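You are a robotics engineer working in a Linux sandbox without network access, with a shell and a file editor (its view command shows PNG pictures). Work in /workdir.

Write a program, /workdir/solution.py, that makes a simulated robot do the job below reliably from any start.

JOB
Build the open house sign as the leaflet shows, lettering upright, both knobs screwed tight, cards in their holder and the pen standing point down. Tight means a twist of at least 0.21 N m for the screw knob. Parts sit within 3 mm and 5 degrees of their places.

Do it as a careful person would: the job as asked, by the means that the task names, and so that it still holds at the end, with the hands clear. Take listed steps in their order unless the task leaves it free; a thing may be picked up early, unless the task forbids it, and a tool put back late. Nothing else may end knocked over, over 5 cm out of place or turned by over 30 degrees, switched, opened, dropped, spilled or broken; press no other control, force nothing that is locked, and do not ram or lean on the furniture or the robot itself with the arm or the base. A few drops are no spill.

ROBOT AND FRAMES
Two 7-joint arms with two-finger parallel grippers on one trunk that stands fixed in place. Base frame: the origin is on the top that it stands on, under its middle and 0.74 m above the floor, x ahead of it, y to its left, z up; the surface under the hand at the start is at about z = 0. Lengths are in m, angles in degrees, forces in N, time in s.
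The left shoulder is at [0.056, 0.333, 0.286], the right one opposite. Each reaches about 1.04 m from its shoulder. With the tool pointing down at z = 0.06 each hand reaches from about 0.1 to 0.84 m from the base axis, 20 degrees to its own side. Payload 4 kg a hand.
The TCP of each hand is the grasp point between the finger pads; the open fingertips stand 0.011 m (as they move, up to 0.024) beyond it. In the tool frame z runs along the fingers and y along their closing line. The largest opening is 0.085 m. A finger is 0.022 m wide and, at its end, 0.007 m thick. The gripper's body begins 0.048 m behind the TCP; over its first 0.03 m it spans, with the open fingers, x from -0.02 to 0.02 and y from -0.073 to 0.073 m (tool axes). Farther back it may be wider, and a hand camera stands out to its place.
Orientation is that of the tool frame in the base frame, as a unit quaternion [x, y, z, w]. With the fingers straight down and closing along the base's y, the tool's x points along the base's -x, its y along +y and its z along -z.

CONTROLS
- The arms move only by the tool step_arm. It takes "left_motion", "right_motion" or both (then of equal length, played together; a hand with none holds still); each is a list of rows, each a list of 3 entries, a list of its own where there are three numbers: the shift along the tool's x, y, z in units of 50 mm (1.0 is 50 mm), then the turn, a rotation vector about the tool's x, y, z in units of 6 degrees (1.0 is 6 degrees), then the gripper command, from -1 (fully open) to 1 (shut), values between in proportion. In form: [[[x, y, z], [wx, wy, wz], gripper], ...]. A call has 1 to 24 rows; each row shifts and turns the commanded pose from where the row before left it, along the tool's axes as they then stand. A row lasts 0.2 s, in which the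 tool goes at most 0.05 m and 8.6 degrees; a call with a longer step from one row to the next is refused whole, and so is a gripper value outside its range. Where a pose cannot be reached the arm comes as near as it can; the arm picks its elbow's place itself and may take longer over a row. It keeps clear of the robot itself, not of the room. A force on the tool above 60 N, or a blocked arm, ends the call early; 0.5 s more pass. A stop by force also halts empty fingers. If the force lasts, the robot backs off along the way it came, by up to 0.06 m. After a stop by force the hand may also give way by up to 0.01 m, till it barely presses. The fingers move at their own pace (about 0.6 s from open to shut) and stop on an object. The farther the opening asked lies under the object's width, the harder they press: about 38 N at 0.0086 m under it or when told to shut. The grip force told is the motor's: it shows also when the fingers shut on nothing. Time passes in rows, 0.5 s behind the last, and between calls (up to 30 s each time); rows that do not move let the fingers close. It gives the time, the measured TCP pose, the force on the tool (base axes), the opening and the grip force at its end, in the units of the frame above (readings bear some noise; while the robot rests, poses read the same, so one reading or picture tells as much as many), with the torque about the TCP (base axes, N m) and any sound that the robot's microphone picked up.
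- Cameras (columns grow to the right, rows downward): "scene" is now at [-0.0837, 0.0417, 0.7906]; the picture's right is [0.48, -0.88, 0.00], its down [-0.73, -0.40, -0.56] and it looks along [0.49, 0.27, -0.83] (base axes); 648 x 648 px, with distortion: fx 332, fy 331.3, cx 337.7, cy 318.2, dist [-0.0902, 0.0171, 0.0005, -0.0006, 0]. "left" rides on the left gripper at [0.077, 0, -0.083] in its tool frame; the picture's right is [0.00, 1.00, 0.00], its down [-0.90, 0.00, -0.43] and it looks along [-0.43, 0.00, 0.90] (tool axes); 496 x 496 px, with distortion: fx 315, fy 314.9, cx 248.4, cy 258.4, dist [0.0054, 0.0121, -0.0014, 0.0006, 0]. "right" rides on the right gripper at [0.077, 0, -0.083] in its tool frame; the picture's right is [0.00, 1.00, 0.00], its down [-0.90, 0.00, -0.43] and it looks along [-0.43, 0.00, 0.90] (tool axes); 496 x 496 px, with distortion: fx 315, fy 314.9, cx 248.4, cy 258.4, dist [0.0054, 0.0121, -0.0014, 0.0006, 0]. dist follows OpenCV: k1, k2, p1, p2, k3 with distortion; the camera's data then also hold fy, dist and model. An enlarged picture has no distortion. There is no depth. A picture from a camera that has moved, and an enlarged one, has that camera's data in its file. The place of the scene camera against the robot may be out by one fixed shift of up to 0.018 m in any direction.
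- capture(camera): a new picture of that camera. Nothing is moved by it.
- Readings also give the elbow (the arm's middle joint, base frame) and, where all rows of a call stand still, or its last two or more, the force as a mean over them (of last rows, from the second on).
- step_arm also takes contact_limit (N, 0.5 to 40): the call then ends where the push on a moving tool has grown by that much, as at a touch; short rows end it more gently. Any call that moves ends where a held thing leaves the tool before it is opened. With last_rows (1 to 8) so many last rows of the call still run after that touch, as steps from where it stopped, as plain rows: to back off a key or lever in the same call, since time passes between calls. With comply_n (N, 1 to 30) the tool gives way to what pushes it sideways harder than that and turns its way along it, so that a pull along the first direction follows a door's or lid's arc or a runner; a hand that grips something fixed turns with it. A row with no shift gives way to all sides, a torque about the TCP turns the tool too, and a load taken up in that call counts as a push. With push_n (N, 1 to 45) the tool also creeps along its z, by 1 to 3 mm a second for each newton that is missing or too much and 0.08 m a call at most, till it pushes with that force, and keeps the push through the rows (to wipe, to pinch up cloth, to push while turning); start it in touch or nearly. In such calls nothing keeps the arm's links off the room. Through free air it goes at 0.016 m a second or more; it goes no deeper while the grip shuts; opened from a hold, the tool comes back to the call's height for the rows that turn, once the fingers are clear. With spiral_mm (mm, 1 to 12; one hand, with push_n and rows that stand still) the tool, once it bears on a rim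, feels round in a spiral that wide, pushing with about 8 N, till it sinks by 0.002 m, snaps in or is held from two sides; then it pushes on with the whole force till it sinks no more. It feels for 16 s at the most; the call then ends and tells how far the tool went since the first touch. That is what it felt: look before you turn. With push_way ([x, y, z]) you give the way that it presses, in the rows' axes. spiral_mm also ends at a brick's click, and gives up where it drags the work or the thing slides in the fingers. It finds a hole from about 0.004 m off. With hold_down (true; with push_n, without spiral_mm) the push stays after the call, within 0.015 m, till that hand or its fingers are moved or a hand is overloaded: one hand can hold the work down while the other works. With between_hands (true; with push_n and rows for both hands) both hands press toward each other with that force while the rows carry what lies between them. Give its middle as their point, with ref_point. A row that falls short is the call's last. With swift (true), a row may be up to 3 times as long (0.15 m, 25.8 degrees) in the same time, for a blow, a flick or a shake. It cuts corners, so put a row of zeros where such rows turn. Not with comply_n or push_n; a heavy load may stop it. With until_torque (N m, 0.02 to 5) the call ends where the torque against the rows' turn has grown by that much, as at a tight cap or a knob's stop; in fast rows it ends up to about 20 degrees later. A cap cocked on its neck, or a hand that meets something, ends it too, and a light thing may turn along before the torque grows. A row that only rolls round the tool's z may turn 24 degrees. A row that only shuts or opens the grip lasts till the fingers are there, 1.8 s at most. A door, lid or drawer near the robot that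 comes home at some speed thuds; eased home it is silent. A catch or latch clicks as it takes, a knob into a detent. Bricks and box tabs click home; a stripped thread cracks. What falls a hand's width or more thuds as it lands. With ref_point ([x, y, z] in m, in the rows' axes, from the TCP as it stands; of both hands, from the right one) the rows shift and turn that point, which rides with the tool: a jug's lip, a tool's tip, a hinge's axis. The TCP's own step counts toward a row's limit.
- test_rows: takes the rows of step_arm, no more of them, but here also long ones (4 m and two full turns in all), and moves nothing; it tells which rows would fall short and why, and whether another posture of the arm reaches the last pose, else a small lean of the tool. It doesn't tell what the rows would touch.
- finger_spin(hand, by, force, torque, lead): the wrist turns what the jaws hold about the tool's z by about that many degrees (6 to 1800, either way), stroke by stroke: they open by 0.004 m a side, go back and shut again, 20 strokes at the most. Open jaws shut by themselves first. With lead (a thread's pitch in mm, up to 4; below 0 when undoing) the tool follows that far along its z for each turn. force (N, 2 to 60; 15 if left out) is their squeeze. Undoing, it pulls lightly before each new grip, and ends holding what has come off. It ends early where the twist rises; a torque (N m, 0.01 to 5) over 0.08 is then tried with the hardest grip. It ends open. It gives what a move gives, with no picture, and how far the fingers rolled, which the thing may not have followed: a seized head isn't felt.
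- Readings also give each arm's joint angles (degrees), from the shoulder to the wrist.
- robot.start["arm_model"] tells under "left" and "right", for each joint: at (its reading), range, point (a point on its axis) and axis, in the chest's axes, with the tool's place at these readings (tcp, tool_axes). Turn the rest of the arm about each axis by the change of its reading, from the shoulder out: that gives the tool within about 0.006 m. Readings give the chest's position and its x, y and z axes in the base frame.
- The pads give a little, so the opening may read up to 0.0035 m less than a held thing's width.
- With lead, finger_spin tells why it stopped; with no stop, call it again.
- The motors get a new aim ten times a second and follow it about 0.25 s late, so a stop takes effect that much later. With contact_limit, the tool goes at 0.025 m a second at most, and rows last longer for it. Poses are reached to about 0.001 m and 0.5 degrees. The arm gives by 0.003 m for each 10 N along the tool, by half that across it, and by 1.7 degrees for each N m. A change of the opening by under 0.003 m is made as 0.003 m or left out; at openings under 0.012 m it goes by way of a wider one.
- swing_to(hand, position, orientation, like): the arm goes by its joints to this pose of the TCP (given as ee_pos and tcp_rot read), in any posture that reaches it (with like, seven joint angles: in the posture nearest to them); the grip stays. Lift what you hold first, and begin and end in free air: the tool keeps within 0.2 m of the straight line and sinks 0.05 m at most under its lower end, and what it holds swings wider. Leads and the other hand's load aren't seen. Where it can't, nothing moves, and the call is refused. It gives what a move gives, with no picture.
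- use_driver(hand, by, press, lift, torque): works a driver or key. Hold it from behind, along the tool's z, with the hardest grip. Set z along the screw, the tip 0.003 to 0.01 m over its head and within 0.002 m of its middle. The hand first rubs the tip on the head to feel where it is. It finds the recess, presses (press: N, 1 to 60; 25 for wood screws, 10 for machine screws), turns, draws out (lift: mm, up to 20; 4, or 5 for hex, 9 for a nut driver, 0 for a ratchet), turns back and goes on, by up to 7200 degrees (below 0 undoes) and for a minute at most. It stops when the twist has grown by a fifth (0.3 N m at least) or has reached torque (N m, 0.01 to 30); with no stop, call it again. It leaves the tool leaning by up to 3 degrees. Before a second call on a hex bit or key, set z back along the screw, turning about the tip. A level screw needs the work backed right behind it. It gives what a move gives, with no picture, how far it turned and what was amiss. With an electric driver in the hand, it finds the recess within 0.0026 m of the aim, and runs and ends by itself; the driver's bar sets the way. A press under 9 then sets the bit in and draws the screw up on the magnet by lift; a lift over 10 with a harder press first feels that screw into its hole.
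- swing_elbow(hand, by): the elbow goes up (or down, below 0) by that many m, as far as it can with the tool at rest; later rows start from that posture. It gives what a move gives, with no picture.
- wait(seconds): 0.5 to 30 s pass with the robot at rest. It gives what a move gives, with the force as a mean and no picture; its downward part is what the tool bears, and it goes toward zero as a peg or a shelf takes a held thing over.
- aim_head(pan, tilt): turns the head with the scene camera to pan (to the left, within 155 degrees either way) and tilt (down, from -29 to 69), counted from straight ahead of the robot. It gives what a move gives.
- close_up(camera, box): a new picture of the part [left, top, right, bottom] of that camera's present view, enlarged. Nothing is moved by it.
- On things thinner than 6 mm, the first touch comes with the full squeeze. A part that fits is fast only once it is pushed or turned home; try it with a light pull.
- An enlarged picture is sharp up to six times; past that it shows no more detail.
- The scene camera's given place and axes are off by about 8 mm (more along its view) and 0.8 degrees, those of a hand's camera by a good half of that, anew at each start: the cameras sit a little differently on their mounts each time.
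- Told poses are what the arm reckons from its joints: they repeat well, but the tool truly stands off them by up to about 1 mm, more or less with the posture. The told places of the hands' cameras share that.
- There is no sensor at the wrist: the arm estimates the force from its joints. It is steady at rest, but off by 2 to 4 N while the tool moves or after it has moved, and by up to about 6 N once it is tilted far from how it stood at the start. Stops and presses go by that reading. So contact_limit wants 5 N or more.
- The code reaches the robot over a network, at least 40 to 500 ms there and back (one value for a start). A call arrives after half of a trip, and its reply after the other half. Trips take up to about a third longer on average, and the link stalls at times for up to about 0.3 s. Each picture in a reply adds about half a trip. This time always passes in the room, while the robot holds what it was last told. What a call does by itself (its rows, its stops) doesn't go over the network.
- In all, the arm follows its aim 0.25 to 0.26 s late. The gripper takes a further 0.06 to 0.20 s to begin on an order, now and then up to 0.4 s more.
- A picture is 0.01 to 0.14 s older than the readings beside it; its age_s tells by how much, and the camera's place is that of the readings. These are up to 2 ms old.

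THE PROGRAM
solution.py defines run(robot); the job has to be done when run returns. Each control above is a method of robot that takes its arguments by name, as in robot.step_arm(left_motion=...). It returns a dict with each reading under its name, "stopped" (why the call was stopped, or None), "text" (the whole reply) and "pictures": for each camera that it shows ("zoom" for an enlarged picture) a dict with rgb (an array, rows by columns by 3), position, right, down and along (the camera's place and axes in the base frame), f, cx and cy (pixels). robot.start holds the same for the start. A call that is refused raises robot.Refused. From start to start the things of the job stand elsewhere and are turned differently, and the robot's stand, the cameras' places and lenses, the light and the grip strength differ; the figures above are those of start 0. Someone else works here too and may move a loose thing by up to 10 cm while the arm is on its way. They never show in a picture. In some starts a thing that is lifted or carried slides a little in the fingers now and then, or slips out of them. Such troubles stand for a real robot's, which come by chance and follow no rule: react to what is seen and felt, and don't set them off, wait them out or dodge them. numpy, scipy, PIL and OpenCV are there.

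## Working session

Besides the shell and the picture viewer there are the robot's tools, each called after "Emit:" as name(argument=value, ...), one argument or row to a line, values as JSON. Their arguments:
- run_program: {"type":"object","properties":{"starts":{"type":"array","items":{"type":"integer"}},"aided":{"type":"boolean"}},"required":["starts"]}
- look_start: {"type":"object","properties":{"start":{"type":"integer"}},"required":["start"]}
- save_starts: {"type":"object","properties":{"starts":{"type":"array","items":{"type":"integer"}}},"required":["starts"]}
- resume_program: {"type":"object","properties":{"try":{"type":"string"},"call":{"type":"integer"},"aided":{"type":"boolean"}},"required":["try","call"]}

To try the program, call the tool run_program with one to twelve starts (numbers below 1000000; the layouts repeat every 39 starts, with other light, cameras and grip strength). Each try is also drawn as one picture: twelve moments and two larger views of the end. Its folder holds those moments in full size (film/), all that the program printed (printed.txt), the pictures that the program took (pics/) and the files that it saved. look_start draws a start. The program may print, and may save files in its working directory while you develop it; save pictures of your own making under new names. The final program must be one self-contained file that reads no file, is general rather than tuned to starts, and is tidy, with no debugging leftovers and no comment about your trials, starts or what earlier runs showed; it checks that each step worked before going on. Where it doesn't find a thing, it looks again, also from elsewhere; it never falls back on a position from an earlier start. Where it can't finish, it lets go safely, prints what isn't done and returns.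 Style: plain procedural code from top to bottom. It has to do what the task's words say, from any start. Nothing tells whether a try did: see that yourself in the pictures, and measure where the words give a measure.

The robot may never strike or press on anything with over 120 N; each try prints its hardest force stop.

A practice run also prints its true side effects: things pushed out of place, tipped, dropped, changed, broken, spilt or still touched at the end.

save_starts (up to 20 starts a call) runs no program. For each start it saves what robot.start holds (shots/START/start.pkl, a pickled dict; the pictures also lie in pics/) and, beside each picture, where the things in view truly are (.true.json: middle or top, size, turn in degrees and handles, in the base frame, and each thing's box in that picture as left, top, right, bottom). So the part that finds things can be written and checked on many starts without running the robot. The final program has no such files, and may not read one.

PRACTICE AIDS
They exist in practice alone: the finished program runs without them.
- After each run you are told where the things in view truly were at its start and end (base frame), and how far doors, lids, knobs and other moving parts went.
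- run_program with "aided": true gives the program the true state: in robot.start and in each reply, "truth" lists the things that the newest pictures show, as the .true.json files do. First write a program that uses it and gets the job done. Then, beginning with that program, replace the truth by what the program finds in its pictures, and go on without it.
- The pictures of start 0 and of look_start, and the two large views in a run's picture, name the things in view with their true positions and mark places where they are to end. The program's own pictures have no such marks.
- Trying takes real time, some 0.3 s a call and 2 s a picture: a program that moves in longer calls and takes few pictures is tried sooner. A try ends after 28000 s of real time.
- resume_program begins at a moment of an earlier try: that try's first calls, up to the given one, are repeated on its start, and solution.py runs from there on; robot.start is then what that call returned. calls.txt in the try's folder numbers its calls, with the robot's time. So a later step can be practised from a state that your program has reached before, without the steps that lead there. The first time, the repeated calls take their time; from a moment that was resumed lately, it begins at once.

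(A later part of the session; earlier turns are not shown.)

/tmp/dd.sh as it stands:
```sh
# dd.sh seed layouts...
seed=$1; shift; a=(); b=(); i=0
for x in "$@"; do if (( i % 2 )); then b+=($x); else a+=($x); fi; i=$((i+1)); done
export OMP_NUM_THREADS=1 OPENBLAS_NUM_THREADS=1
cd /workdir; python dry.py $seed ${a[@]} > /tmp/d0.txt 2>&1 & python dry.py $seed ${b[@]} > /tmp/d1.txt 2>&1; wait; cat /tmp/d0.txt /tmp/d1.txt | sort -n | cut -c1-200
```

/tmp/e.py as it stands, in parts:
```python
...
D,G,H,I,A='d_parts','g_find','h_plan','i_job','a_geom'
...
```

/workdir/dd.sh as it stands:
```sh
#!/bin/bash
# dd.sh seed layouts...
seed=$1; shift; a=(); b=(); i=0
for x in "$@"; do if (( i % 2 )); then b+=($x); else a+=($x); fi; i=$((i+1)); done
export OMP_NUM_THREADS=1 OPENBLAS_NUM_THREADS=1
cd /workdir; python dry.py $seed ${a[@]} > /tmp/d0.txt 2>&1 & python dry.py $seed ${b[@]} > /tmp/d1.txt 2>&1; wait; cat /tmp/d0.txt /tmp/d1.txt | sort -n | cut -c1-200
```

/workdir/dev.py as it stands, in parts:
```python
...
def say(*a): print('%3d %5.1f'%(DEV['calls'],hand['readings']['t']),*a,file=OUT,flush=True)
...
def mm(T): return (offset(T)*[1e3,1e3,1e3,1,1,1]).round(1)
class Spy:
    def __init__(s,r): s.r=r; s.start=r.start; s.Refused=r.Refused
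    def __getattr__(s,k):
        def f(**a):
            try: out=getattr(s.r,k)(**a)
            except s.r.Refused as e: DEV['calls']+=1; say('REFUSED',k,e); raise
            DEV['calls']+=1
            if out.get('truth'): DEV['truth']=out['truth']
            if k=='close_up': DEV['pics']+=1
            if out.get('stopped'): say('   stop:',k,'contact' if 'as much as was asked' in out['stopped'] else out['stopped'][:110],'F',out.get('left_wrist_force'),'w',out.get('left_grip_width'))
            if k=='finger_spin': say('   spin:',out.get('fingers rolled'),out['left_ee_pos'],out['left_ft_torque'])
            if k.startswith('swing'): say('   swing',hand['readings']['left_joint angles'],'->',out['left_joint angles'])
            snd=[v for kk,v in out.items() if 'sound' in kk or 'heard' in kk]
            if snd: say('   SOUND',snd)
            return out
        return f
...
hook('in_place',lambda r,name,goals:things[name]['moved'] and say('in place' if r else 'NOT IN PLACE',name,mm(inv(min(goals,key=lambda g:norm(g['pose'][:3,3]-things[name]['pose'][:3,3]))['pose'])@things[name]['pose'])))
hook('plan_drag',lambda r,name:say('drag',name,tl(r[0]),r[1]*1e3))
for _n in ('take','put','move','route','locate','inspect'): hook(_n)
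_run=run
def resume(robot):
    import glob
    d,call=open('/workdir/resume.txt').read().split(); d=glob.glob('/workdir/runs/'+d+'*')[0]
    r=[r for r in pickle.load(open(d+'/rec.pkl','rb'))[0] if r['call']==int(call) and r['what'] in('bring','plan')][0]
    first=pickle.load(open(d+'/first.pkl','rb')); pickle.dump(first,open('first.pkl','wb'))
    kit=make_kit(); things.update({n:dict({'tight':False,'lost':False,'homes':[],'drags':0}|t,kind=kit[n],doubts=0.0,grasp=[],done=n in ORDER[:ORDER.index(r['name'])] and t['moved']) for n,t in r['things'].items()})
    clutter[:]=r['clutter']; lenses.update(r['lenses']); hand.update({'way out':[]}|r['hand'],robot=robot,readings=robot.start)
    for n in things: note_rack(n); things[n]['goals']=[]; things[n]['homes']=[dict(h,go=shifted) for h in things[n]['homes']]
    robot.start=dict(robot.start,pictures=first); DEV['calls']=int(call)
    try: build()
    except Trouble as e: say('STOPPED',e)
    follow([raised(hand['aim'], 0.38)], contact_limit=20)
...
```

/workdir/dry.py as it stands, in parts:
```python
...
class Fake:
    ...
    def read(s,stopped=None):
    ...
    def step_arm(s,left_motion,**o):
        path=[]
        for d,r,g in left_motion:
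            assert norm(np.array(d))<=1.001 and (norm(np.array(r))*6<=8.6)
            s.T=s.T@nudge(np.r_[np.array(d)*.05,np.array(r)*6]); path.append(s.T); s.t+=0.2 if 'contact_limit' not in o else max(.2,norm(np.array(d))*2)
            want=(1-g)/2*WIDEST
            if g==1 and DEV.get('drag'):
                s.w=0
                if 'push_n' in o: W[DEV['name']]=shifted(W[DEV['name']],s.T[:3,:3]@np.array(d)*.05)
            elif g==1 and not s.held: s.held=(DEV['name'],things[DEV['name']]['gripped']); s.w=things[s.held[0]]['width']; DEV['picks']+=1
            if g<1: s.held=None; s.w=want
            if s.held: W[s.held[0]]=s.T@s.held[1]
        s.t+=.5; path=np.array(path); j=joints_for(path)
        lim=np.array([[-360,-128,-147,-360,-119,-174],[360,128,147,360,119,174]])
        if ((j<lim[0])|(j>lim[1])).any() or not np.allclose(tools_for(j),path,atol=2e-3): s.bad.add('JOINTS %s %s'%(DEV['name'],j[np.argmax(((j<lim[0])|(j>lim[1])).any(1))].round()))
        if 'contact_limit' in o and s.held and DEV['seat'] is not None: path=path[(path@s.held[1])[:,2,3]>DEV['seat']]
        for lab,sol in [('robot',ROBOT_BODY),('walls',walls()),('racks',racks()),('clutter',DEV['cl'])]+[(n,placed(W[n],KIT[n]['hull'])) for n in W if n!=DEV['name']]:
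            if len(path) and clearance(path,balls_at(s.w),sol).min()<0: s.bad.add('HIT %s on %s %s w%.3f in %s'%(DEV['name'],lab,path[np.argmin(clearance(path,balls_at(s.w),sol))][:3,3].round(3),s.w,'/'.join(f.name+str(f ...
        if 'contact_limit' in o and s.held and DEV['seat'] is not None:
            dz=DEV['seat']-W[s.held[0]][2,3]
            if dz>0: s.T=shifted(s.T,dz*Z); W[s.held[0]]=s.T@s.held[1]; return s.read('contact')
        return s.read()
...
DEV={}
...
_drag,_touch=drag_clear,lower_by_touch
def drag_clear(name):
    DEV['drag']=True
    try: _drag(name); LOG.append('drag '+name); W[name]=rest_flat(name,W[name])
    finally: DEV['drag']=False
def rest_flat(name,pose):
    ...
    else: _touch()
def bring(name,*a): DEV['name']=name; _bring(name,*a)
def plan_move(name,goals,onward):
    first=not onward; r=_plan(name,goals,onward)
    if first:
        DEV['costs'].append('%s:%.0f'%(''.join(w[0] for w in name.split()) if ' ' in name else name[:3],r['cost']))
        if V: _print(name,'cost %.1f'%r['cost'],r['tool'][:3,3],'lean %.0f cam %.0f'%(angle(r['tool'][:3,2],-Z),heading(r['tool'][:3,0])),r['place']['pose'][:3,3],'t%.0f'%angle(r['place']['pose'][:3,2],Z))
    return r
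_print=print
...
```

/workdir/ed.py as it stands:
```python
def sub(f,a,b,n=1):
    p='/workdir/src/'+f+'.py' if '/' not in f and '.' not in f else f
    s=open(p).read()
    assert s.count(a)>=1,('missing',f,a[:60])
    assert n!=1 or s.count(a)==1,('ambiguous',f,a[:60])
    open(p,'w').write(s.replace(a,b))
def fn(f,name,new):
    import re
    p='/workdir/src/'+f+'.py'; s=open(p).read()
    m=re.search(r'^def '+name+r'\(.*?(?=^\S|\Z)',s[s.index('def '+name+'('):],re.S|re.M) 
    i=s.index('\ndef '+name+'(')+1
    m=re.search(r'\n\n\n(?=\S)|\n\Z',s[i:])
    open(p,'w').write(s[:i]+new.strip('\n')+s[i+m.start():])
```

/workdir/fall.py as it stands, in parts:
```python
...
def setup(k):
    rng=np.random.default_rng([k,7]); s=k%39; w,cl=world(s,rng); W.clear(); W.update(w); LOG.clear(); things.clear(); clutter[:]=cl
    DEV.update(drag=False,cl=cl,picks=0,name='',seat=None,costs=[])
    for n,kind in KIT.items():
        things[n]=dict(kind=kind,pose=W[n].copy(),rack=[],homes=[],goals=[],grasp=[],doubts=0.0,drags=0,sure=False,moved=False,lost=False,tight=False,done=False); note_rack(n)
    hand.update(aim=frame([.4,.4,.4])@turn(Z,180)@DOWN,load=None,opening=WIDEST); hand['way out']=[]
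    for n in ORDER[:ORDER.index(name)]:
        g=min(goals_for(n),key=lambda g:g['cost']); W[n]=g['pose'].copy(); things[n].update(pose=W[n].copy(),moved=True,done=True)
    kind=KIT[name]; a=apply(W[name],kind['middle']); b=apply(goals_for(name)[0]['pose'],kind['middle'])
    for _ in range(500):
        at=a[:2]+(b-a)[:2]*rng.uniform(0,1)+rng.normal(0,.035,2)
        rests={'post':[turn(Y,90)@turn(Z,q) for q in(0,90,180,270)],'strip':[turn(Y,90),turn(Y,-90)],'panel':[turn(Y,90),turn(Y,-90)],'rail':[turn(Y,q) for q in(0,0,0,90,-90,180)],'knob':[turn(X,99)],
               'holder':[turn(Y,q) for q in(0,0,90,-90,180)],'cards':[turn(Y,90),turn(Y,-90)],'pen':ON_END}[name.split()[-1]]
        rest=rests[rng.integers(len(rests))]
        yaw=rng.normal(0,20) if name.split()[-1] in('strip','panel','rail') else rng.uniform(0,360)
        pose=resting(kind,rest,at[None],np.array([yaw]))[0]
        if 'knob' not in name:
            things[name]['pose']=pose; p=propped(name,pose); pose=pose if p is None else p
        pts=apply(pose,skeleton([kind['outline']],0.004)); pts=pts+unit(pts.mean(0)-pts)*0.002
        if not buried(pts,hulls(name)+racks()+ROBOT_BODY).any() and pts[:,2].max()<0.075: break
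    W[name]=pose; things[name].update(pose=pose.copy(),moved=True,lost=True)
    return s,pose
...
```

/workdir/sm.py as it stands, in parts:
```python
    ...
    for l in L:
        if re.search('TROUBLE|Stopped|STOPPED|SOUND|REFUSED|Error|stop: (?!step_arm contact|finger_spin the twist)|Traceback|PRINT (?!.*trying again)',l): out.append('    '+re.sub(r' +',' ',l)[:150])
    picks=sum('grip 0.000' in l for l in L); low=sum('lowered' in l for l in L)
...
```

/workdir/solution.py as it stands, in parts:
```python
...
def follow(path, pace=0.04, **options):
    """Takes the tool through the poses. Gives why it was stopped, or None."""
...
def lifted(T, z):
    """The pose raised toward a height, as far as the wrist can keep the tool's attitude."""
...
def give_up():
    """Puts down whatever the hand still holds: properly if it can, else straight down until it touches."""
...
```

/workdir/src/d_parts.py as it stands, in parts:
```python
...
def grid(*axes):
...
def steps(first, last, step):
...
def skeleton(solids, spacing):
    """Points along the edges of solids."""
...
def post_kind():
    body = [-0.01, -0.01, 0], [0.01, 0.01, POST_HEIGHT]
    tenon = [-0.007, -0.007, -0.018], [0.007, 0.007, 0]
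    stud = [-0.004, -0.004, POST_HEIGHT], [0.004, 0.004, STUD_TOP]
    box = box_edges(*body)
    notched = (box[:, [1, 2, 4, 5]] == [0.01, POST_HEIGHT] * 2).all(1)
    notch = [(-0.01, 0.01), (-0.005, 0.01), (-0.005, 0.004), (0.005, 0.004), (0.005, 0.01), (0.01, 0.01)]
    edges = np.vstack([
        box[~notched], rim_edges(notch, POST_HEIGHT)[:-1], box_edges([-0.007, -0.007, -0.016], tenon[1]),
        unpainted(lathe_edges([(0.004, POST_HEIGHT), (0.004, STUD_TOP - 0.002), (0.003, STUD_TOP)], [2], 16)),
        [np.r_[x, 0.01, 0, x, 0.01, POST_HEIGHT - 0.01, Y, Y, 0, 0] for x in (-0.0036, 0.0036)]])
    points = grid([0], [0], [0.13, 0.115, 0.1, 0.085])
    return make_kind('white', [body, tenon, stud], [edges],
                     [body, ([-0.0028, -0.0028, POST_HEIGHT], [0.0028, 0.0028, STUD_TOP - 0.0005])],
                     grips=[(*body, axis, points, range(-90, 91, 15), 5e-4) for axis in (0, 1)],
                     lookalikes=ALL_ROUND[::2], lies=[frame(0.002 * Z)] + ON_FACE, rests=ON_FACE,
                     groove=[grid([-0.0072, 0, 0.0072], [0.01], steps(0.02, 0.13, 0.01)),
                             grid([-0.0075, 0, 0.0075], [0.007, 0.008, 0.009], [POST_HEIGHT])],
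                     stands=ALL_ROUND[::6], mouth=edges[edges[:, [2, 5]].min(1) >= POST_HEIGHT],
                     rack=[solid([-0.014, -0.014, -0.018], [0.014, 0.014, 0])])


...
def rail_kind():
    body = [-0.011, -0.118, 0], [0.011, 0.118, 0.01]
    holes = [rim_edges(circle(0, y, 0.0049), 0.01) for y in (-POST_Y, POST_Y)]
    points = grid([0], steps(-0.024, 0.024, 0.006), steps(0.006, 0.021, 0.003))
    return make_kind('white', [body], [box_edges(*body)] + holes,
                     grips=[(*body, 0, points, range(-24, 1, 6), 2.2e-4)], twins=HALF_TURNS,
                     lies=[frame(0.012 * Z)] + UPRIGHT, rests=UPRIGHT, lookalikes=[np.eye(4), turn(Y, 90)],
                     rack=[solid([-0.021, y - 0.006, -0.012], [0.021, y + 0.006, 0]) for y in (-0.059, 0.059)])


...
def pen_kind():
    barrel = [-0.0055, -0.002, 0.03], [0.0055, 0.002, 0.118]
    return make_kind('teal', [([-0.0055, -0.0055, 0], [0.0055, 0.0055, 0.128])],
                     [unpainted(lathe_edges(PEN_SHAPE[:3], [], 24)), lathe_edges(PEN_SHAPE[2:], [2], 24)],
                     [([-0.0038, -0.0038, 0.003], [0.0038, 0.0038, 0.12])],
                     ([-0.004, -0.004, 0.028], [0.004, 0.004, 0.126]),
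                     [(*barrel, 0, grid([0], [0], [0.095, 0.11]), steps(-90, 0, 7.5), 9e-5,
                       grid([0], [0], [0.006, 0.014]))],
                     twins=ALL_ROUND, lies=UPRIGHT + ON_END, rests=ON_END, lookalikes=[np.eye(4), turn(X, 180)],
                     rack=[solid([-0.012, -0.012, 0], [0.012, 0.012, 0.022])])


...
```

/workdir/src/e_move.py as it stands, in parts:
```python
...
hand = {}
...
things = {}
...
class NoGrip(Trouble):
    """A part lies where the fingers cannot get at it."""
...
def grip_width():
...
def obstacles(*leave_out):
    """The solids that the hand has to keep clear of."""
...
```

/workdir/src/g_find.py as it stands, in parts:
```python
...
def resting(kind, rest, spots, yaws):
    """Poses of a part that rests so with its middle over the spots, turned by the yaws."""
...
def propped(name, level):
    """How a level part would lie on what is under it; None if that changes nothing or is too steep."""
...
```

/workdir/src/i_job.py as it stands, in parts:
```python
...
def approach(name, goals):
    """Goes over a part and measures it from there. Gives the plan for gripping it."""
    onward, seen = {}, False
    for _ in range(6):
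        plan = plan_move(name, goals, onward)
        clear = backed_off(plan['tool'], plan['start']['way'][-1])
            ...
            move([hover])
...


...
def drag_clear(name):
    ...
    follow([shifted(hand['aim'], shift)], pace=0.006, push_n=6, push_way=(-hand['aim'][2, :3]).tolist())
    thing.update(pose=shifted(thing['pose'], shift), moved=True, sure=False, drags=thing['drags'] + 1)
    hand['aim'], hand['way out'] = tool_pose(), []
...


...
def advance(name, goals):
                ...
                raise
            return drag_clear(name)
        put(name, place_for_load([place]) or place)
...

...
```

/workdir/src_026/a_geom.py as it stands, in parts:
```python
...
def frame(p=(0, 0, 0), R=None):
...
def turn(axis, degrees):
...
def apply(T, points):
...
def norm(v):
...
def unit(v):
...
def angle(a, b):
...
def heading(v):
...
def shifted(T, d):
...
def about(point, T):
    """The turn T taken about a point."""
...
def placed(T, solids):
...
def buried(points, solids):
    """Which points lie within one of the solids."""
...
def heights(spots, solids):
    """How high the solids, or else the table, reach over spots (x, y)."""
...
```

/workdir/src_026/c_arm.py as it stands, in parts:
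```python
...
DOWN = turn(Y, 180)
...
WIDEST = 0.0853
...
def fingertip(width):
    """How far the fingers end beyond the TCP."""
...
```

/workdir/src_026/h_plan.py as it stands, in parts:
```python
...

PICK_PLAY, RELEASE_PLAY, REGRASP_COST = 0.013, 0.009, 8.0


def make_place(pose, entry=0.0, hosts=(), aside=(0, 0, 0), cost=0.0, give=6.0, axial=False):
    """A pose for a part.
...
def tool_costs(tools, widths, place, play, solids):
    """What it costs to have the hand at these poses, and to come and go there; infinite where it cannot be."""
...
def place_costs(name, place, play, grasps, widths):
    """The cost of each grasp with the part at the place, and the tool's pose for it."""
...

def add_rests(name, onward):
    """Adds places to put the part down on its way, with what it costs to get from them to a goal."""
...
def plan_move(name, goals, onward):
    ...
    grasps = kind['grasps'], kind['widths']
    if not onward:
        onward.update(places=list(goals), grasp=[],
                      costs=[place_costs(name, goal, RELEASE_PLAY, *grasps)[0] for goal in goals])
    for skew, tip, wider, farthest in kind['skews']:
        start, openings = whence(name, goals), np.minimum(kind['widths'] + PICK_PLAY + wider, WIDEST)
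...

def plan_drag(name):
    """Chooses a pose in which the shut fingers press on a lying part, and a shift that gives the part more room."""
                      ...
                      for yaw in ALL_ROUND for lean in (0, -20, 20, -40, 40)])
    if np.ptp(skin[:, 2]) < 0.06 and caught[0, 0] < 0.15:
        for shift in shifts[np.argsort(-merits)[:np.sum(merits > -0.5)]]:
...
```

```bash
cd /workdir && for r in 023_start66 023_start7 024_start54 024_start67 026_start80; do echo == $r; grep -n -m2 -B1 -A7 -E "stop: step_arm.*(left the|leaves|slipp|lost|no longer|held)" runs/$r/log.txt | grep -vE "swing" | sed -e 's/  */ /g' | cut -c1-170 | grep -E "stop:|strip|rail" | head -9; done
```

```text
== 023_start66
225:345 534.7 stop: step_arm stopped in row 4 (left hand): the held thing left the tool; the commanded pose is now the measured one F [0.0, 0.0, -0.6] w 0.0
228-353 543.0 fit blue strip pic 352 n 1 sh 0.43 p 0.02 (0.2086 0.6453 0.1918 y89.5 t0.1) err[ -1.4 0.3 168.8] T[y-90 t0] 
229-353 543.0 fit blue strip pic 352 n 3 sh 0.92 p 0.62 (0.2099 0.6451 0.0227 y89.9 t1.2) err[-0.1 0.1 -0.3] T[y-90 t0] 
230-353 543.0 fit blue strip pic 352 n 10 sh 0.92 p 0.63 (0.2102 0.6452 0.0225 y89.9 t2.1) err[ 0.2 0.2 -0.5] T[y-90 t0] 
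231-353 543.0 fit blue strip pic 352 n 1 sh 0.93 p 0.64 (0.2104 0.6451 0.0219 y89.9 t3.4) err[ 0.4 0.1 -1.1] T[y-90 t0] 
232-353 543.0 fit blue strip pic 352 n 1 sh 0.90 p 0.73 (0.2097 0.6451 0.0230 y90.0 t0.0) err[-0.3 0.1 0. ] T[y-90 t0] 
== 023_start7
137:201 302.6 stop: step_arm stopped in row 4 (left hand): the held thing left the tool; the commanded pose is now the measured one F [0.7, 0.5, 0.4] w 0.0
141-209 311.9 fit green strip pic 208 n 1 sh 0.29 p 0.01 (0.3558 0.5282 0.2446 y88.7 t0.6) err[ 8.8 -52.8 206.6] T[y-91 t10] 
142-209 311.9 fit green strip pic 208 n 3 sh 0.83 p 0.74 (0.3439 0.5718 0.0229 y-92.8 t0.9) err[ -3.1 -9.2 -15.1] T[y-91 t10] 
143-209 311.9 fit green strip pic 208 n 10 sh 0.84 p 0.75 (0.3444 0.5818 0.0229 y-92.7 t1.1) err[ -2.6 0.8 -15.1] T[y-91 t10] 
144-209 311.9 fit green strip pic 208 n 1 sh 0.83 p 0.75 (0.3444 0.5819 0.0224 y-92.6 t1.4) err[ -2.6 0.9 -15.6] T[y-91 t10] 
== 024_start54
157:220 350.4 stop: step_arm stopped in row 3 (left hand): the held thing left the tool; the commanded pose is now the measured one F [0.7, -1.0, -0.2] w 0.0
160-231 362.8 fit green strip pic 227 n 1 sh 0.05 p 0.00 (0.3246 0.6949 0.0234 y90.0 t0.3) err[-21.4 7.9 7.4] T[y-90 t114] 
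161-231 362.8 fit green strip pic 227 n 3 sh 0.06 p 0.00 (0.3249 0.7003 0.0230 y90.4 t1.1) err[-21.1 13.3 7. ] T[y-90 t114] 
162-231 362.8 fit green strip pic 227 n 2 sh 0.08 p 0.00 (0.3263 0.7002 0.0230 y90.0 t0.0) err[-19.7 13.2 7. ] T[y-90 t114] 
163-231 362.8 fit green strip pic 227 n 3 sh 0.08 p 0.00 (0.3263 0.7001 0.0230 y90.0 t0.0) err[-19.7 13.1 7. ] T[y-90 t114] 
164-231 362.8 fit green strip pic 227 n 6 sh 0.72 p 0.74 (0.3452 0.6878 0.0160 y-180.0 t65.4) err[-0.8 0.8 0. ] T[y-90 t114] 
== 024_start67
162:234 461.1 stop: step_arm stopped in row 3 (left hand): the held thing left the tool; the commanded pose is now the measured one F [0.5, 1.3, -1.7] w 0.0
166-245 480.5 fit green strip pic 241 n 1 sh 0.49 p 0.78 (0.2755 0.5951 0.0237 y90.1 t1.0) err[ 0.5 -2.9 -4.3] T[y-90 t3] 
167-245 480.5 fit green strip pic 241 n 3 sh 0.60 p 0.64 (0.2754 0.6001 0.0236 y90.2 t1.5) err[ 0.4 2.1 -4.4] T[y-90 t3] 
168-245 480.5 fit green strip pic 241 n 2 sh 0.50 p 0.73 (0.2754 0.5982 0.0230 y89.7 t0.0) err[ 0.4 0.2 -5. ] T[y-90 t3] 
169-245 480.5 fit green strip pic 241 n 3 sh 0.51 p 0.72 (0.2753 0.5980 0.0230 y89.6 t0.0) err[ 0.3 0. -5. ] T[y-90 t3] 
190:268 522.3 stop: step_arm stopped in row 2 (left hand): the held thing left the tool; the commanded pose is now the measured one F [-0.6, 0.6, 0.8] w 0.0
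191-269 530.9 TROUBLE in lower_into : the green strip has slipped out of the fingers
192-271 537.7 PRINT the green strip has slipped out of the fingers; trying again
194-280 553.2 fit green strip pic 276 n 1 sh 0.33 p 0.49 (0.2784 0.3400 0.0230 y90.0 t0.7) err[ -1.6 -1. -26. ] T[y-90 t0] 
== 026_start80
99:101 204.2 stop: step_arm stopped in row 3 (left hand): the held thing left the tool; the commanded pose is now the measured one F [0.4, -0.4, 0.1] w 0.0
285:361 571.6 stop: step_arm stopped in row 3 (left hand): the held thing left the tool; the commanded pose is now the measured one F [0.6, -1.1, 0.1] w 0.0
288-372 584.9 fit rail pic 368 n 1 sh 0.55 p 0.66 (0.4301 0.3361 0.0136 y91.4 t1.0) err[ -0.9 2.1 -11.4] T[y-89 t0] 
289-372 584.9 fit rail pic 368 n 27 sh 0.58 p 0.69 (0.4303 0.3358 0.0141 y91.5 t1.2) err[ -0.7 1.8 -10.9] T[y-89 t0] 
290-372 584.9 fit rail pic 368 n 2 sh 0.55 p 0.65 (0.4299 0.3359 0.0130 y91.4 t0.0) err[ -1.1 1.9 -12. ] T[y-89 t0] 
291-372 584.9 fit rail pic 368 n 27 sh 0.55 p 0.65 (0.4299 0.3359 0.0130 y91.4 t0.0) err[ -1.1 1.9 -12. ] T[y-89 t0] 
292-372 584.9 fit rail pic 368 n 27 sh 0.47 p 0.91 (0.4308 0.3336 0.0261 y91.4 t0.0) err[-0.2 -0.4 1.1] T[y-89 t0] 
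```

```bash
cd /workdir && python - <<'EOF'
from ed import *
sub('dry.py',"if g==1 and DEV.get('drag'):","if g==1 and not s.held and not DEV.get('gripping'):")
sub('dry.py',"def bring(name,*a)","""_so=set_opening
def set_opening(w):
    DEV['gripping']=True; r=_so(w); DEV['gripping']=False; return r
def bring(name,*a)""")
EOF
cat > t13.py <<'EOF'
import sys; A=sys.argv[1:]; sys.argv=['',A[0],'0','0']; exec(open('/workdir/fall.py').read())
import inspect as I
src=open('src/h_plan.py').read(); src=src[src.index('def plan_drag'):].replace("    if np.ptp(skin[:, 2])","    _print('caught0',caught[0,0],'ok shifts',np.sum(merits>-.5),'tools at start',np.isfinite(tool_costs(tools,np.zeros(len(tools)),make_place(pose),0,solids)).sum(),'reach',np.isfinite(tool_costs(tools,np.zeros(len(tools)),make_place(pose),0,[])).sum())\n    if np.ptp(skin[:, 2])"); exec(src)
for k in A[1:]:
    s,pose=setup(int(k))
    try: _print(k,plan_drag(name)[1])
    except Trouble as e: _print(k,e)
EOF
python t13.py green 1 2 4; python t13.py blue 5;python t13.py "first post" 0; python t13.py cards 6; python t13.py holder 0; python t13.py "first knob" 10 14
```

```text
green strip ok: 
caught0 0.0 ok shifts 0 tools at start 28 reach 94
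1 there is no way to grip the green strip
caught0 0.0 ok shifts 0 tools at start 65 reach 86
2 there is no way to grip the green strip
caught0 0.0 ok shifts 0 tools at start 60 reach 87
4 there is no way to grip the green strip
blue strip ok: 
caught0 0.0 ok shifts 3 tools at start 0 reach 60
5 there is no way to grip the blue strip
first post ok: 
caught0 0.0 ok shifts 0 tools at start 30 reach 30
0 there is no way to grip the first post
cards ok: 
caught0 0.19230769230769232 ok shifts 21 tools at start 69 reach 79
6 there is no way to grip the cards
holder ok: 
caught0 0.0 ok shifts 8 tools at start 3 reach 11
0 there is no way to grip the holder
first knob ok: 
caught0 0.0 ok shifts 7 tools at start 0 reach 30
10 there is no way to grip the first knob
caught0 0.0 ok shifts 10 tools at start 0 reach 62
14 there is no way to grip the first knob
```

```bash
cd /workdir && python - <<'EOF'
from ed import *
sub('h_plan','''def add_rests(name, onward):''','''def goal_costs(name, goals):
    """The places to which a part may go next, with the cost of each grasp for each; and room for the last grasp chosen."""
    kind = things[name]['kind']
    return dict(places=list(goals), grasp=[],
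                costs=[place_costs(name, goal, RELEASE_PLAY, kind['grasps'], kind['widths'])[0] for goal in goals])


def add_rests(name, onward):''')
sub('h_plan','''    if not onward:
        onward.update(places=list(goals), grasp=[],
                      costs=[place_costs(name, goal, RELEASE_PLAY, *grasps)[0] for goal in goals])
''','')
sub('i_job',"onward, seen = {}, False","onward, seen = goal_costs(name, goals), False")
fn('h_plan','plan_drag','''
def dragged(name, shift):
    """How a part would lie after being drawn aside."""
    kind = things[name]['kind']
    pose = shifted(things[name]['pose'], shift)
    up = max(np.vstack([pose[:3, :3].T, -pose[:3, :3].T]), key=lambda axis: axis[2])
    if not kind['lumps']:
        pose = about(apply(pose, kind['middle']), turn(unit(np.cross(up, Z)), angle(up, Z))) @ pose
    level = resting(kind, frame(R=pose[:3, :3]), apply(pose, kind['middle'])[None, :2], np.zeros(1))[0]
    prop = None if kind['lumps'] else propped(name, level)
    return level if prop is None else prop


def plan_drag(name, goals):
    """Chooses a pose in which the shut fingers press on a lying part, and a shift after which it can be gripped.

    Failing that, a shift across its length, which takes it off whatever it leans on."""
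    kind, solids, onward = things[name]['kind'], obstacles(name), goal_costs(name, goals)
    add_rests(name, onward)
    box, half = placed(things[name]['pose'], [kind['outline']])[0]
    skin, along = apply(box, skeleton([(np.eye(4), half)], 0.006)) + 0.003 * Z, box[:3, np.argmax(half)]
    shifts = np.array([apply(turn(Z, heading(along) + a), far * X) for a, far in grid(range(0, 360, 15), DRAGS)])
    caught = buried(skin + np.multiply.outer(steps(0, 1, 0.05), shifts)[:, :, None], solids).mean(2)
    shifts, costs = shifts[caught.max(0) < caught[0] + 0.01], []
    for shift in shifts:
        start = dict(make_place(dragged(name, shift), 0.03), go=backed_off)
        picks = place_costs(name, start, PICK_PLAY + 0.012, kind['grasps'], kind['widths'])[0] + kind['costs']
        costs.append(min(np.min(picks + onward['costs']), 100 + 20 * abs(unit(shift) @ along)) + 60 * norm(shift))
    for shift in shifts[np.argsort(costs)][:30 * (np.ptp(skin[:, 2]) < 0.07)]:
        spots = box[:2, 3] + np.outer([0, 0.6 * np.sign(shift @ along)], half.max() * along[:2])
        tools = np.array([frame([*spot, top]) @ yaw @ turn(Y, lean) @ DOWN @ frame([np.sign(lean) * 0.011, 0, -fingertip(0)])
                          for spot, top in zip(spots, heights(spots, [(box, half)]))
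                          for yaw in ALL_ROUND for lean in (0, -20, 20, -40, 40)])
        efforts = 30 * norm(tools[:, :2, 3] - spots[0]) + sum(
            tool_costs(shifted(tools, share * shift), np.zeros(len(tools)), make_place(box), 0, solids) for share in (0, 0.5, 1))
        if efforts.min() < np.inf:
            return tools[np.argmin(efforts)], shift
    raise NoGrip('there is no way to grip the ' + name)
''')
sub('h_plan',"PICK_PLAY, RELEASE_PLAY, REGRASP_COST = 0.013, 0.009, 8.0\n","PICK_PLAY, RELEASE_PLAY, REGRASP_COST = 0.013, 0.009, 8.0\nDRAGS = (0.025, 0.05, 0.08, 0.12)\n")
sub('i_job',"def drag_clear(name):","def drag_clear(name, goals):")
sub('i_job',"plan_drag(name)","plan_drag(name, goals)")
sub('i_job',"return drag_clear(name)","return drag_clear(name, goals)")
sub('i_job',"thing.update(pose=shifted(thing['pose'], shift), moved","thing.update(pose=dragged(name, shift), moved")
sub('dry.py',"def drag_clear(name):","def drag_clear(name,goals):")
sub('dry.py',"try: _drag(name); LOG.append('drag '+name); W[name]=rest_flat(name,W[name])","try: _drag(name,goals); LOG.append('drag '+name); W[name]=things[name]['pose'].copy()")
sub('dry.py',"first=not onward;","first=not onward['grasp'];")
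sub('dev.py',"lambda r,name:say('drag'","lambda r,name,goals:say('drag'")
EOF
export OMP_NUM_THREADS=1 OPENBLAS_NUM_THREADS=1
time (for n in "first post" green rail pen ; do echo "$n"; done | xargs -P2 -I{} sh -c 'timeout 280 python fall.py "{}" 0 16 > "/tmp/fall_{}.txt" 2>&1'); cat /tmp/fall_{first\ post,green,rail,pen}.txt | cut -c1-220
```

```text
1 FAIL first post [0.153 0.147 0.018] tilt 90 yaw -68 slope 0 picks 0 cpu 2  ['drag ', 'there is no way to grip the ']
3 FAIL first post [ 0.084 -0.     0.031] tilt 86 yaw -95 slope 4 picks 0 cpu 2  ['drag ', 'there is no way to grip the ']
9 FAIL first post [0.082 0.012 0.033] tilt 96 yaw 82 slope -6 picks 0 cpu 2  ['drag ', 'there is no way to grip the ']
15 FAIL first post [ 0.078 -0.074  0.035] tilt 83 yaw 97 slope 7 picks 0 cpu 2  ['drag ', 'there is no way to grip the ']
first post ok: 1d 1d 1 1d 1 1d 1d 1d 2d 1 1d 1d
green strip ok: 3 4d 3d 3 3d 3d 3 3 3 3 3 3 3 3 3d 4
5 FAIL rail [ 0.011 -0.035  0.039] tilt 180 yaw 91 slope 0 picks 0 cpu 3  ['there is no way to grip the ']
6 FAIL rail [0.087 0.023 0.036] tilt 111 yaw 73 slope -7 picks 0 cpu 2  ['drag ', 'there is no way to grip the ']
11 FAIL rail [0.087 0.006 0.013] tilt 0 yaw 86 slope 0 picks 0 cpu 2  ['drag ', 'there is no way to grip the ']
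13 FAIL rail [ 0.064 -0.05   0.045] tilt 90 yaw 76 slope 0 picks 0 cpu 2  ['drag ', 'there is no way to grip the ']
14 FAIL rail [0.121 0.007 0.031] tilt 90 yaw 93 slope 0 picks 0 cpu 2  ['drag ', 'there is no way to grip the ']
15 FAIL rail [ 0.071 -0.031  0.035] tilt 132 yaw 94 slope 4 picks 0 cpu 2  ['drag ', 'there is no way to grip the ']
rail ok: 1d 1 1 1 1 1 1d 1d 1d 1
1 FAIL pen [ 0.114 -0.175  0.014] tilt 90 yaw -158 slope 0 picks 0 cpu 3  ['drag ', 'there is no way to grip the ']
3 FAIL pen [ 0.029 -0.205  0.014] tilt 90 yaw -4 slope 0 picks 0 cpu 3  ['drag ', 'there is no way to grip the ']
4 FAIL pen [ 0.113 -0.203  0.027] tilt 103 yaw 135 slope -13 picks 0 cpu 3  ['drag ', 'there is no way to grip the ']
5 FAIL pen [-0.052 -0.116  0.038] tilt 90 yaw 81 slope 0 picks 0 cpu 3  ['drag ', 'there is no way to grip the ']
6 FAIL pen [ 0.057 -0.271  0.014] tilt 90 yaw 149 slope 0 picks 0 cpu 3  ['drag ', 'there is no way to grip the ']
7 FAIL pen [ 0.063 -0.176  0.014] tilt 90 yaw -139 slope 0 picks 0 cpu 3  ['drag ', 'there is no way to grip the ']
9 FAIL pen [ 0.079 -0.171  0.014] tilt 90 yaw -42 slope 0 picks 0 cpu 3  ['drag ', 'there is no way to grip the ']
10 FAIL pen [ 0.035 -0.195  0.014] tilt 90 yaw -167 slope 0 picks 0 cpu 3  ['drag ', 'there is no way to grip the ']
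11 FAIL pen [ 0.063 -0.178  0.014] tilt 90 yaw 122 slope 0 picks 0 cpu 3  ['drag ', 'there is no way to grip the ']
12 FAIL pen [ 0.114 -0.194  0.014] tilt 90 yaw -39 slope 0 picks 0 cpu 3  ['drag ', 'there is no way to grip the ']
13 FAIL pen [-0.052 -0.159  0.012] tilt 90 yaw -151 slope 0 picks 0 cpu 3  ['drag ', 'there is no way to grip the ']
14 FAIL pen [ 0.006 -0.084  0.04 ] tilt 90 yaw 99 slope 0 picks 0 cpu 3  ['there is no way to grip the ']
15 FAIL pen [ 0.082 -0.207  0.014] tilt 90 yaw -6 slope 0 picks 0 cpu 3  ['drag ', 'there is no way to grip the ']
pen ok: 1d 1d 1d
real	1m12.154s
user	1m48.901s
sys	0m0.538s
```

```bash
cd /workdir && python - <<'EOF'
from ed import *
sub('d_parts',"""                     grips=[(*body, axis, points, range(-90, 91, 15), 5e-4) for axis in (0, 1)],""",
"""                     grips=[(*body, axis, points, *ways) for axis in (0, 1) for ways in (whole_pads, pad_ends)],""")
sub('d_parts',"""    points = grid([0], [0], [0.13, 0.115, 0.1, 0.085])
""","""    points = grid([0], [0], [0.13, 0.115, 0.1, 0.085])
    whole_pads = range(-90, 91, 15), 5e-4
    pad_ends = [-90, -75, -60, -45, -35, 35, 45, 60, 75, 90], 3.5e-4, np.outer([0.018, 0.0235], Z)
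""")
sub('d_parts',"points = grid([0], steps(-0.024, 0.024, 0.006), steps(0.006, 0.021, 0.003))","points = grid([0], steps(-0.024, 0.024, 0.006), steps(0.006, 0.027, 0.003))")
sub('d_parts',"""                       grid([0], [0], [0.006, 0.014]))],""","""                       grid([0], [0], [0.006, 0.014])),
                      (*barrel, 0, grid([0], [0], [0.065, 0.08, 0.095]), [-90, -55, -45, -35], 4e-5,
                       grid([-0.008, 0, 0.008], [0], [0.0205, 0.022]))],""")
sub('fall.py',"for q in(0,0,0,90,-90,180)]","for q in(0,)]")
EOF
export OMP_NUM_THREADS=1 OPENBLAS_NUM_THREADS=1
time (for n in "second post" rail pen cards; do echo "$n"; done | xargs -P2 -I{} sh -c 'timeout 280 python fall.py "{}" 0 24 > "/tmp/fall_{}.txt" 2>&1'); cat /tmp/fall_{second\ post,rail,pen,cards}.txt | cut -c1-220
```

```text
second post ok: 1 1 1 2 1d 1 1 2 1 2d 2d 1 1d 2 2 1 1d 1 2 2 1 2 2 2
9 FAIL rail [0.097 0.029 0.013] tilt 0 yaw 91 slope 0 picks 0 cpu 3  ['drag ', 'there is no way to grip the ']
11 FAIL rail [ 0.083 -0.044  0.024] tilt 52 yaw 87 slope 0 picks 0 cpu 3  ['drag ', 'there is no way to grip the ']
14 FAIL rail [ 0.07  -0.012  0.036] tilt 53 yaw 93 slope 3 picks 0 cpu 2  ['drag ', 'there is no way to grip the ']
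15 FAIL rail [ 0.071 -0.031  0.035] tilt 48 yaw 94 slope 4 picks 0 cpu 2  ['drag ', 'there is no way to grip the ']
17 FAIL rail [ 0.093 -0.051  0.029] tilt 50 yaw 78 slope 2 picks 0 cpu 3  ['drag ', 'there is no way to grip the ']
rail ok: 1d 1 1 1 1 1 1 1 1 1 1 1d 1 1 1 1 1dd 1 1
14 FAIL pen [ 0.006 -0.084  0.04 ] tilt 90 yaw 99 slope 0 picks 0 cpu 7  ['there is no way to grip the ']
pen ok: 1d 2 1 1d 2 2d 2d 2 1 2 2 2d 2 2d 2 2 2d 1 1 2 2 1d 2
real	5m2.562s
user	6m10.735s
sys	0m0.546s
```

```bash
cd /workdir && python - <<'EOF'
from ed import *
sub('d_parts',"points = grid([0], steps(-0.024, 0.024, 0.006), steps(0.006, 0.027, 0.003))","points = grid([0], [-0.09, -0.06, *steps(-0.024, 0.024, 0.006), 0.06, 0.09], steps(0.006, 0.027, 0.003))")
sub('h_plan',"DRAGS = (0.025, 0.05, 0.08, 0.12)","DRAGS = (0.025, 0.05, 0.08, 0.12, 0.16)")
sub('h_plan',"costs.append(min(np.min(picks + onward['costs']), 100 + 20 * abs(unit(shift) @ along)) + 60 * norm(shift))",
"costs.append(min(np.min(picks + onward['costs']) + 60 * norm(shift), 200 + 20 * abs(unit(shift) @ along) - norm(shift)))")
s=open('dev.py').read()
s=s.replace("""        def f(**a):
            try: out=""","""        def f(**a):
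            if k=='step_arm' and 'left_motion' in a and hand.get('load') and DROPS.get(hand['load'][0]) and not set(a)-{'left_motion'} and a['left_motion'][0][2]==1:
                name=hand['load'][0]; rows=a['left_motion']; todo=DROPS[name]
                if todo[0]>=len(rows): todo[0]-=len(rows)
                else:
                    n=todo.pop(0); g=1-2*min(grip_width()+0.008,WIDEST)/WIDEST; still=[[0,0,0],[0,0,0],g]
                    s.r.step_arm(left_motion=rows[:n]+[[r[0],r[1],g] for r in rows[n:n+2]]+[still]*2); out=s.r.step_arm(left_motion=[[[0,0,0],[0,0,0],1]]); DEV['calls']+=2
                    say('   TEST DROP',name,out['left_ee_pos'],out['left_grip_width']); return dict(out,stopped='dropped for a test')
            try: out=""")
s=s.replace("class Spy:","""START=int(os.getcwd().split('start')[-1]) if 'start' in os.getcwd() else -1
DROPS=eval(open('/workdir/drops.txt').read()).get(START,{}); SKIP=DROPS.pop('skip',[])
ORDER=[n for n in ORDER if n not in SKIP]
if 'first knob' in SKIP: stand_knobs_up=lambda:None
class Spy:""")
open('dev.py','w').write(s)
EOF
export OMP_NUM_THREADS=1 OPENBLAS_NUM_THREADS=1
(timeout 280 python fall.py rail 0 24 & timeout 280 python fall.py green 16 40; wait) | cut -c1-200; python lint.py; grep -h "PRINT\|cwd" runs/026_start79/printed.txt | head -3; ls runs/026_start79 | head -20
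```

```text
14 FAIL rail [ 0.07  -0.012  0.036] tilt 53 yaw 93 slope 3 picks 0 cpu 4  ['drag ', 'there is no way to grip the ']
15 FAIL rail [ 0.071 -0.031  0.035] tilt 48 yaw 94 slope 4 picks 0 cpu 4  ['drag ', 'there is no way to grip the ']
17 FAIL rail [ 0.093 -0.051  0.029] tilt 50 yaw 78 slope 2 picks 0 cpu 4  ['drag ', 'there is no way to grip the ']
rail ok: 1d 1 1 1 1 1 1 1 1 1d 1 1dd 1 1 1 1 1 1 1 1 1
green strip ok: 3d 3 3d 4 3 3d 3 3 3 3 3d 3 3 3 3 3 4d 3d 3 3 3 2d 3 3
unused globals {'hand_balls'}
long lines [246, 264, 432, 1088, 1107, 1170, 1326, 1371, 1522, 1653, 1842, 1871, 2025] total 2029
calls.txt
end.pkl
film
film.png
first.pkl
log.txt
pics
printed.txt
rec.pkl
solution.py
```

```bash
cd /workdir && cat > drops.txt <<'EOF'
(lambda K:{
90:{'skip':K,'green strip':[9],'holder':[4],'pen':[3]},
106:{'skip':K,'blue strip':[8],'cards':[5],'pen':[8]},
120:{'skip':K,'first post':[4],'green strip':[6],'rail':[8]},
121:{'skip':K,'second post':[8],'blue strip':[5],'holder':[8],'cards':[8]},
122:{'skip':K,'first post':[9],'green strip':[11],'pen':[5]},
123:{'skip':K,'second post':[3],'blue strip':[10],'rail':[4],'cards':[3]},
124:{'skip':K,'red panel':[6],'holder':[2],'pen':[6]},
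125:{'skip':K,'red panel':[9],'cards':[6]},
126:{'skip':K,'green strip':[4],'blue strip':[7],'pen':[10]},
128:{'skip':K,'first post':[6],'second post':[11],'rail':[10],'holder':[6]},
130:{'skip':['holder','cards','pen'],'first knob':[5,24],'second knob':[26]},
131:{'skip':K,'green strip':[8],'blue strip':[12],'cards':[10]},
})(['first knob','second knob'])
EOF
python - <<'EOF'
from ed import *
sub('dev.py',"_run=run\n","""_run=run
_build=build
def build():
    if not DROPS: return _build()
    failed=False
    for name in ORDER:
        if things[name]['done'] or failed and name not in('holder','cards','pen') or name=='cards' and not things['holder']['done']: continue
        try: bring(name,goals_for,in_place); things[name]['done']=True
        except Trouble as e:
            say('STOPPED',name,e); failed=True
            if hand['load']: give_up(); follow([lifted(hand['aim'],0.3)],contact_limit=20)
""")
sub('sm.py',"'TROUBLE|Stopped","'TEST DROP|drag |TROUBLE|Stopped")
EOF
./build.sh dev.py && python -c "import ast;ast.parse(open('solution.py').read())" && rm -rf src_027 && cp -r src src_027 && ./dd.sh 0 0 1 2 15
```

```text
0 OK picks 15 t 460 cpu 16 fk:23 sk:22  
1 OK picks 15 t 449 cpu 21 fk:18 sk:37  
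2 OK picks 14 t 422 cpu 17 car:24  
15 OK picks 15 t 460 cpu 22 sk:21 car:21  
```

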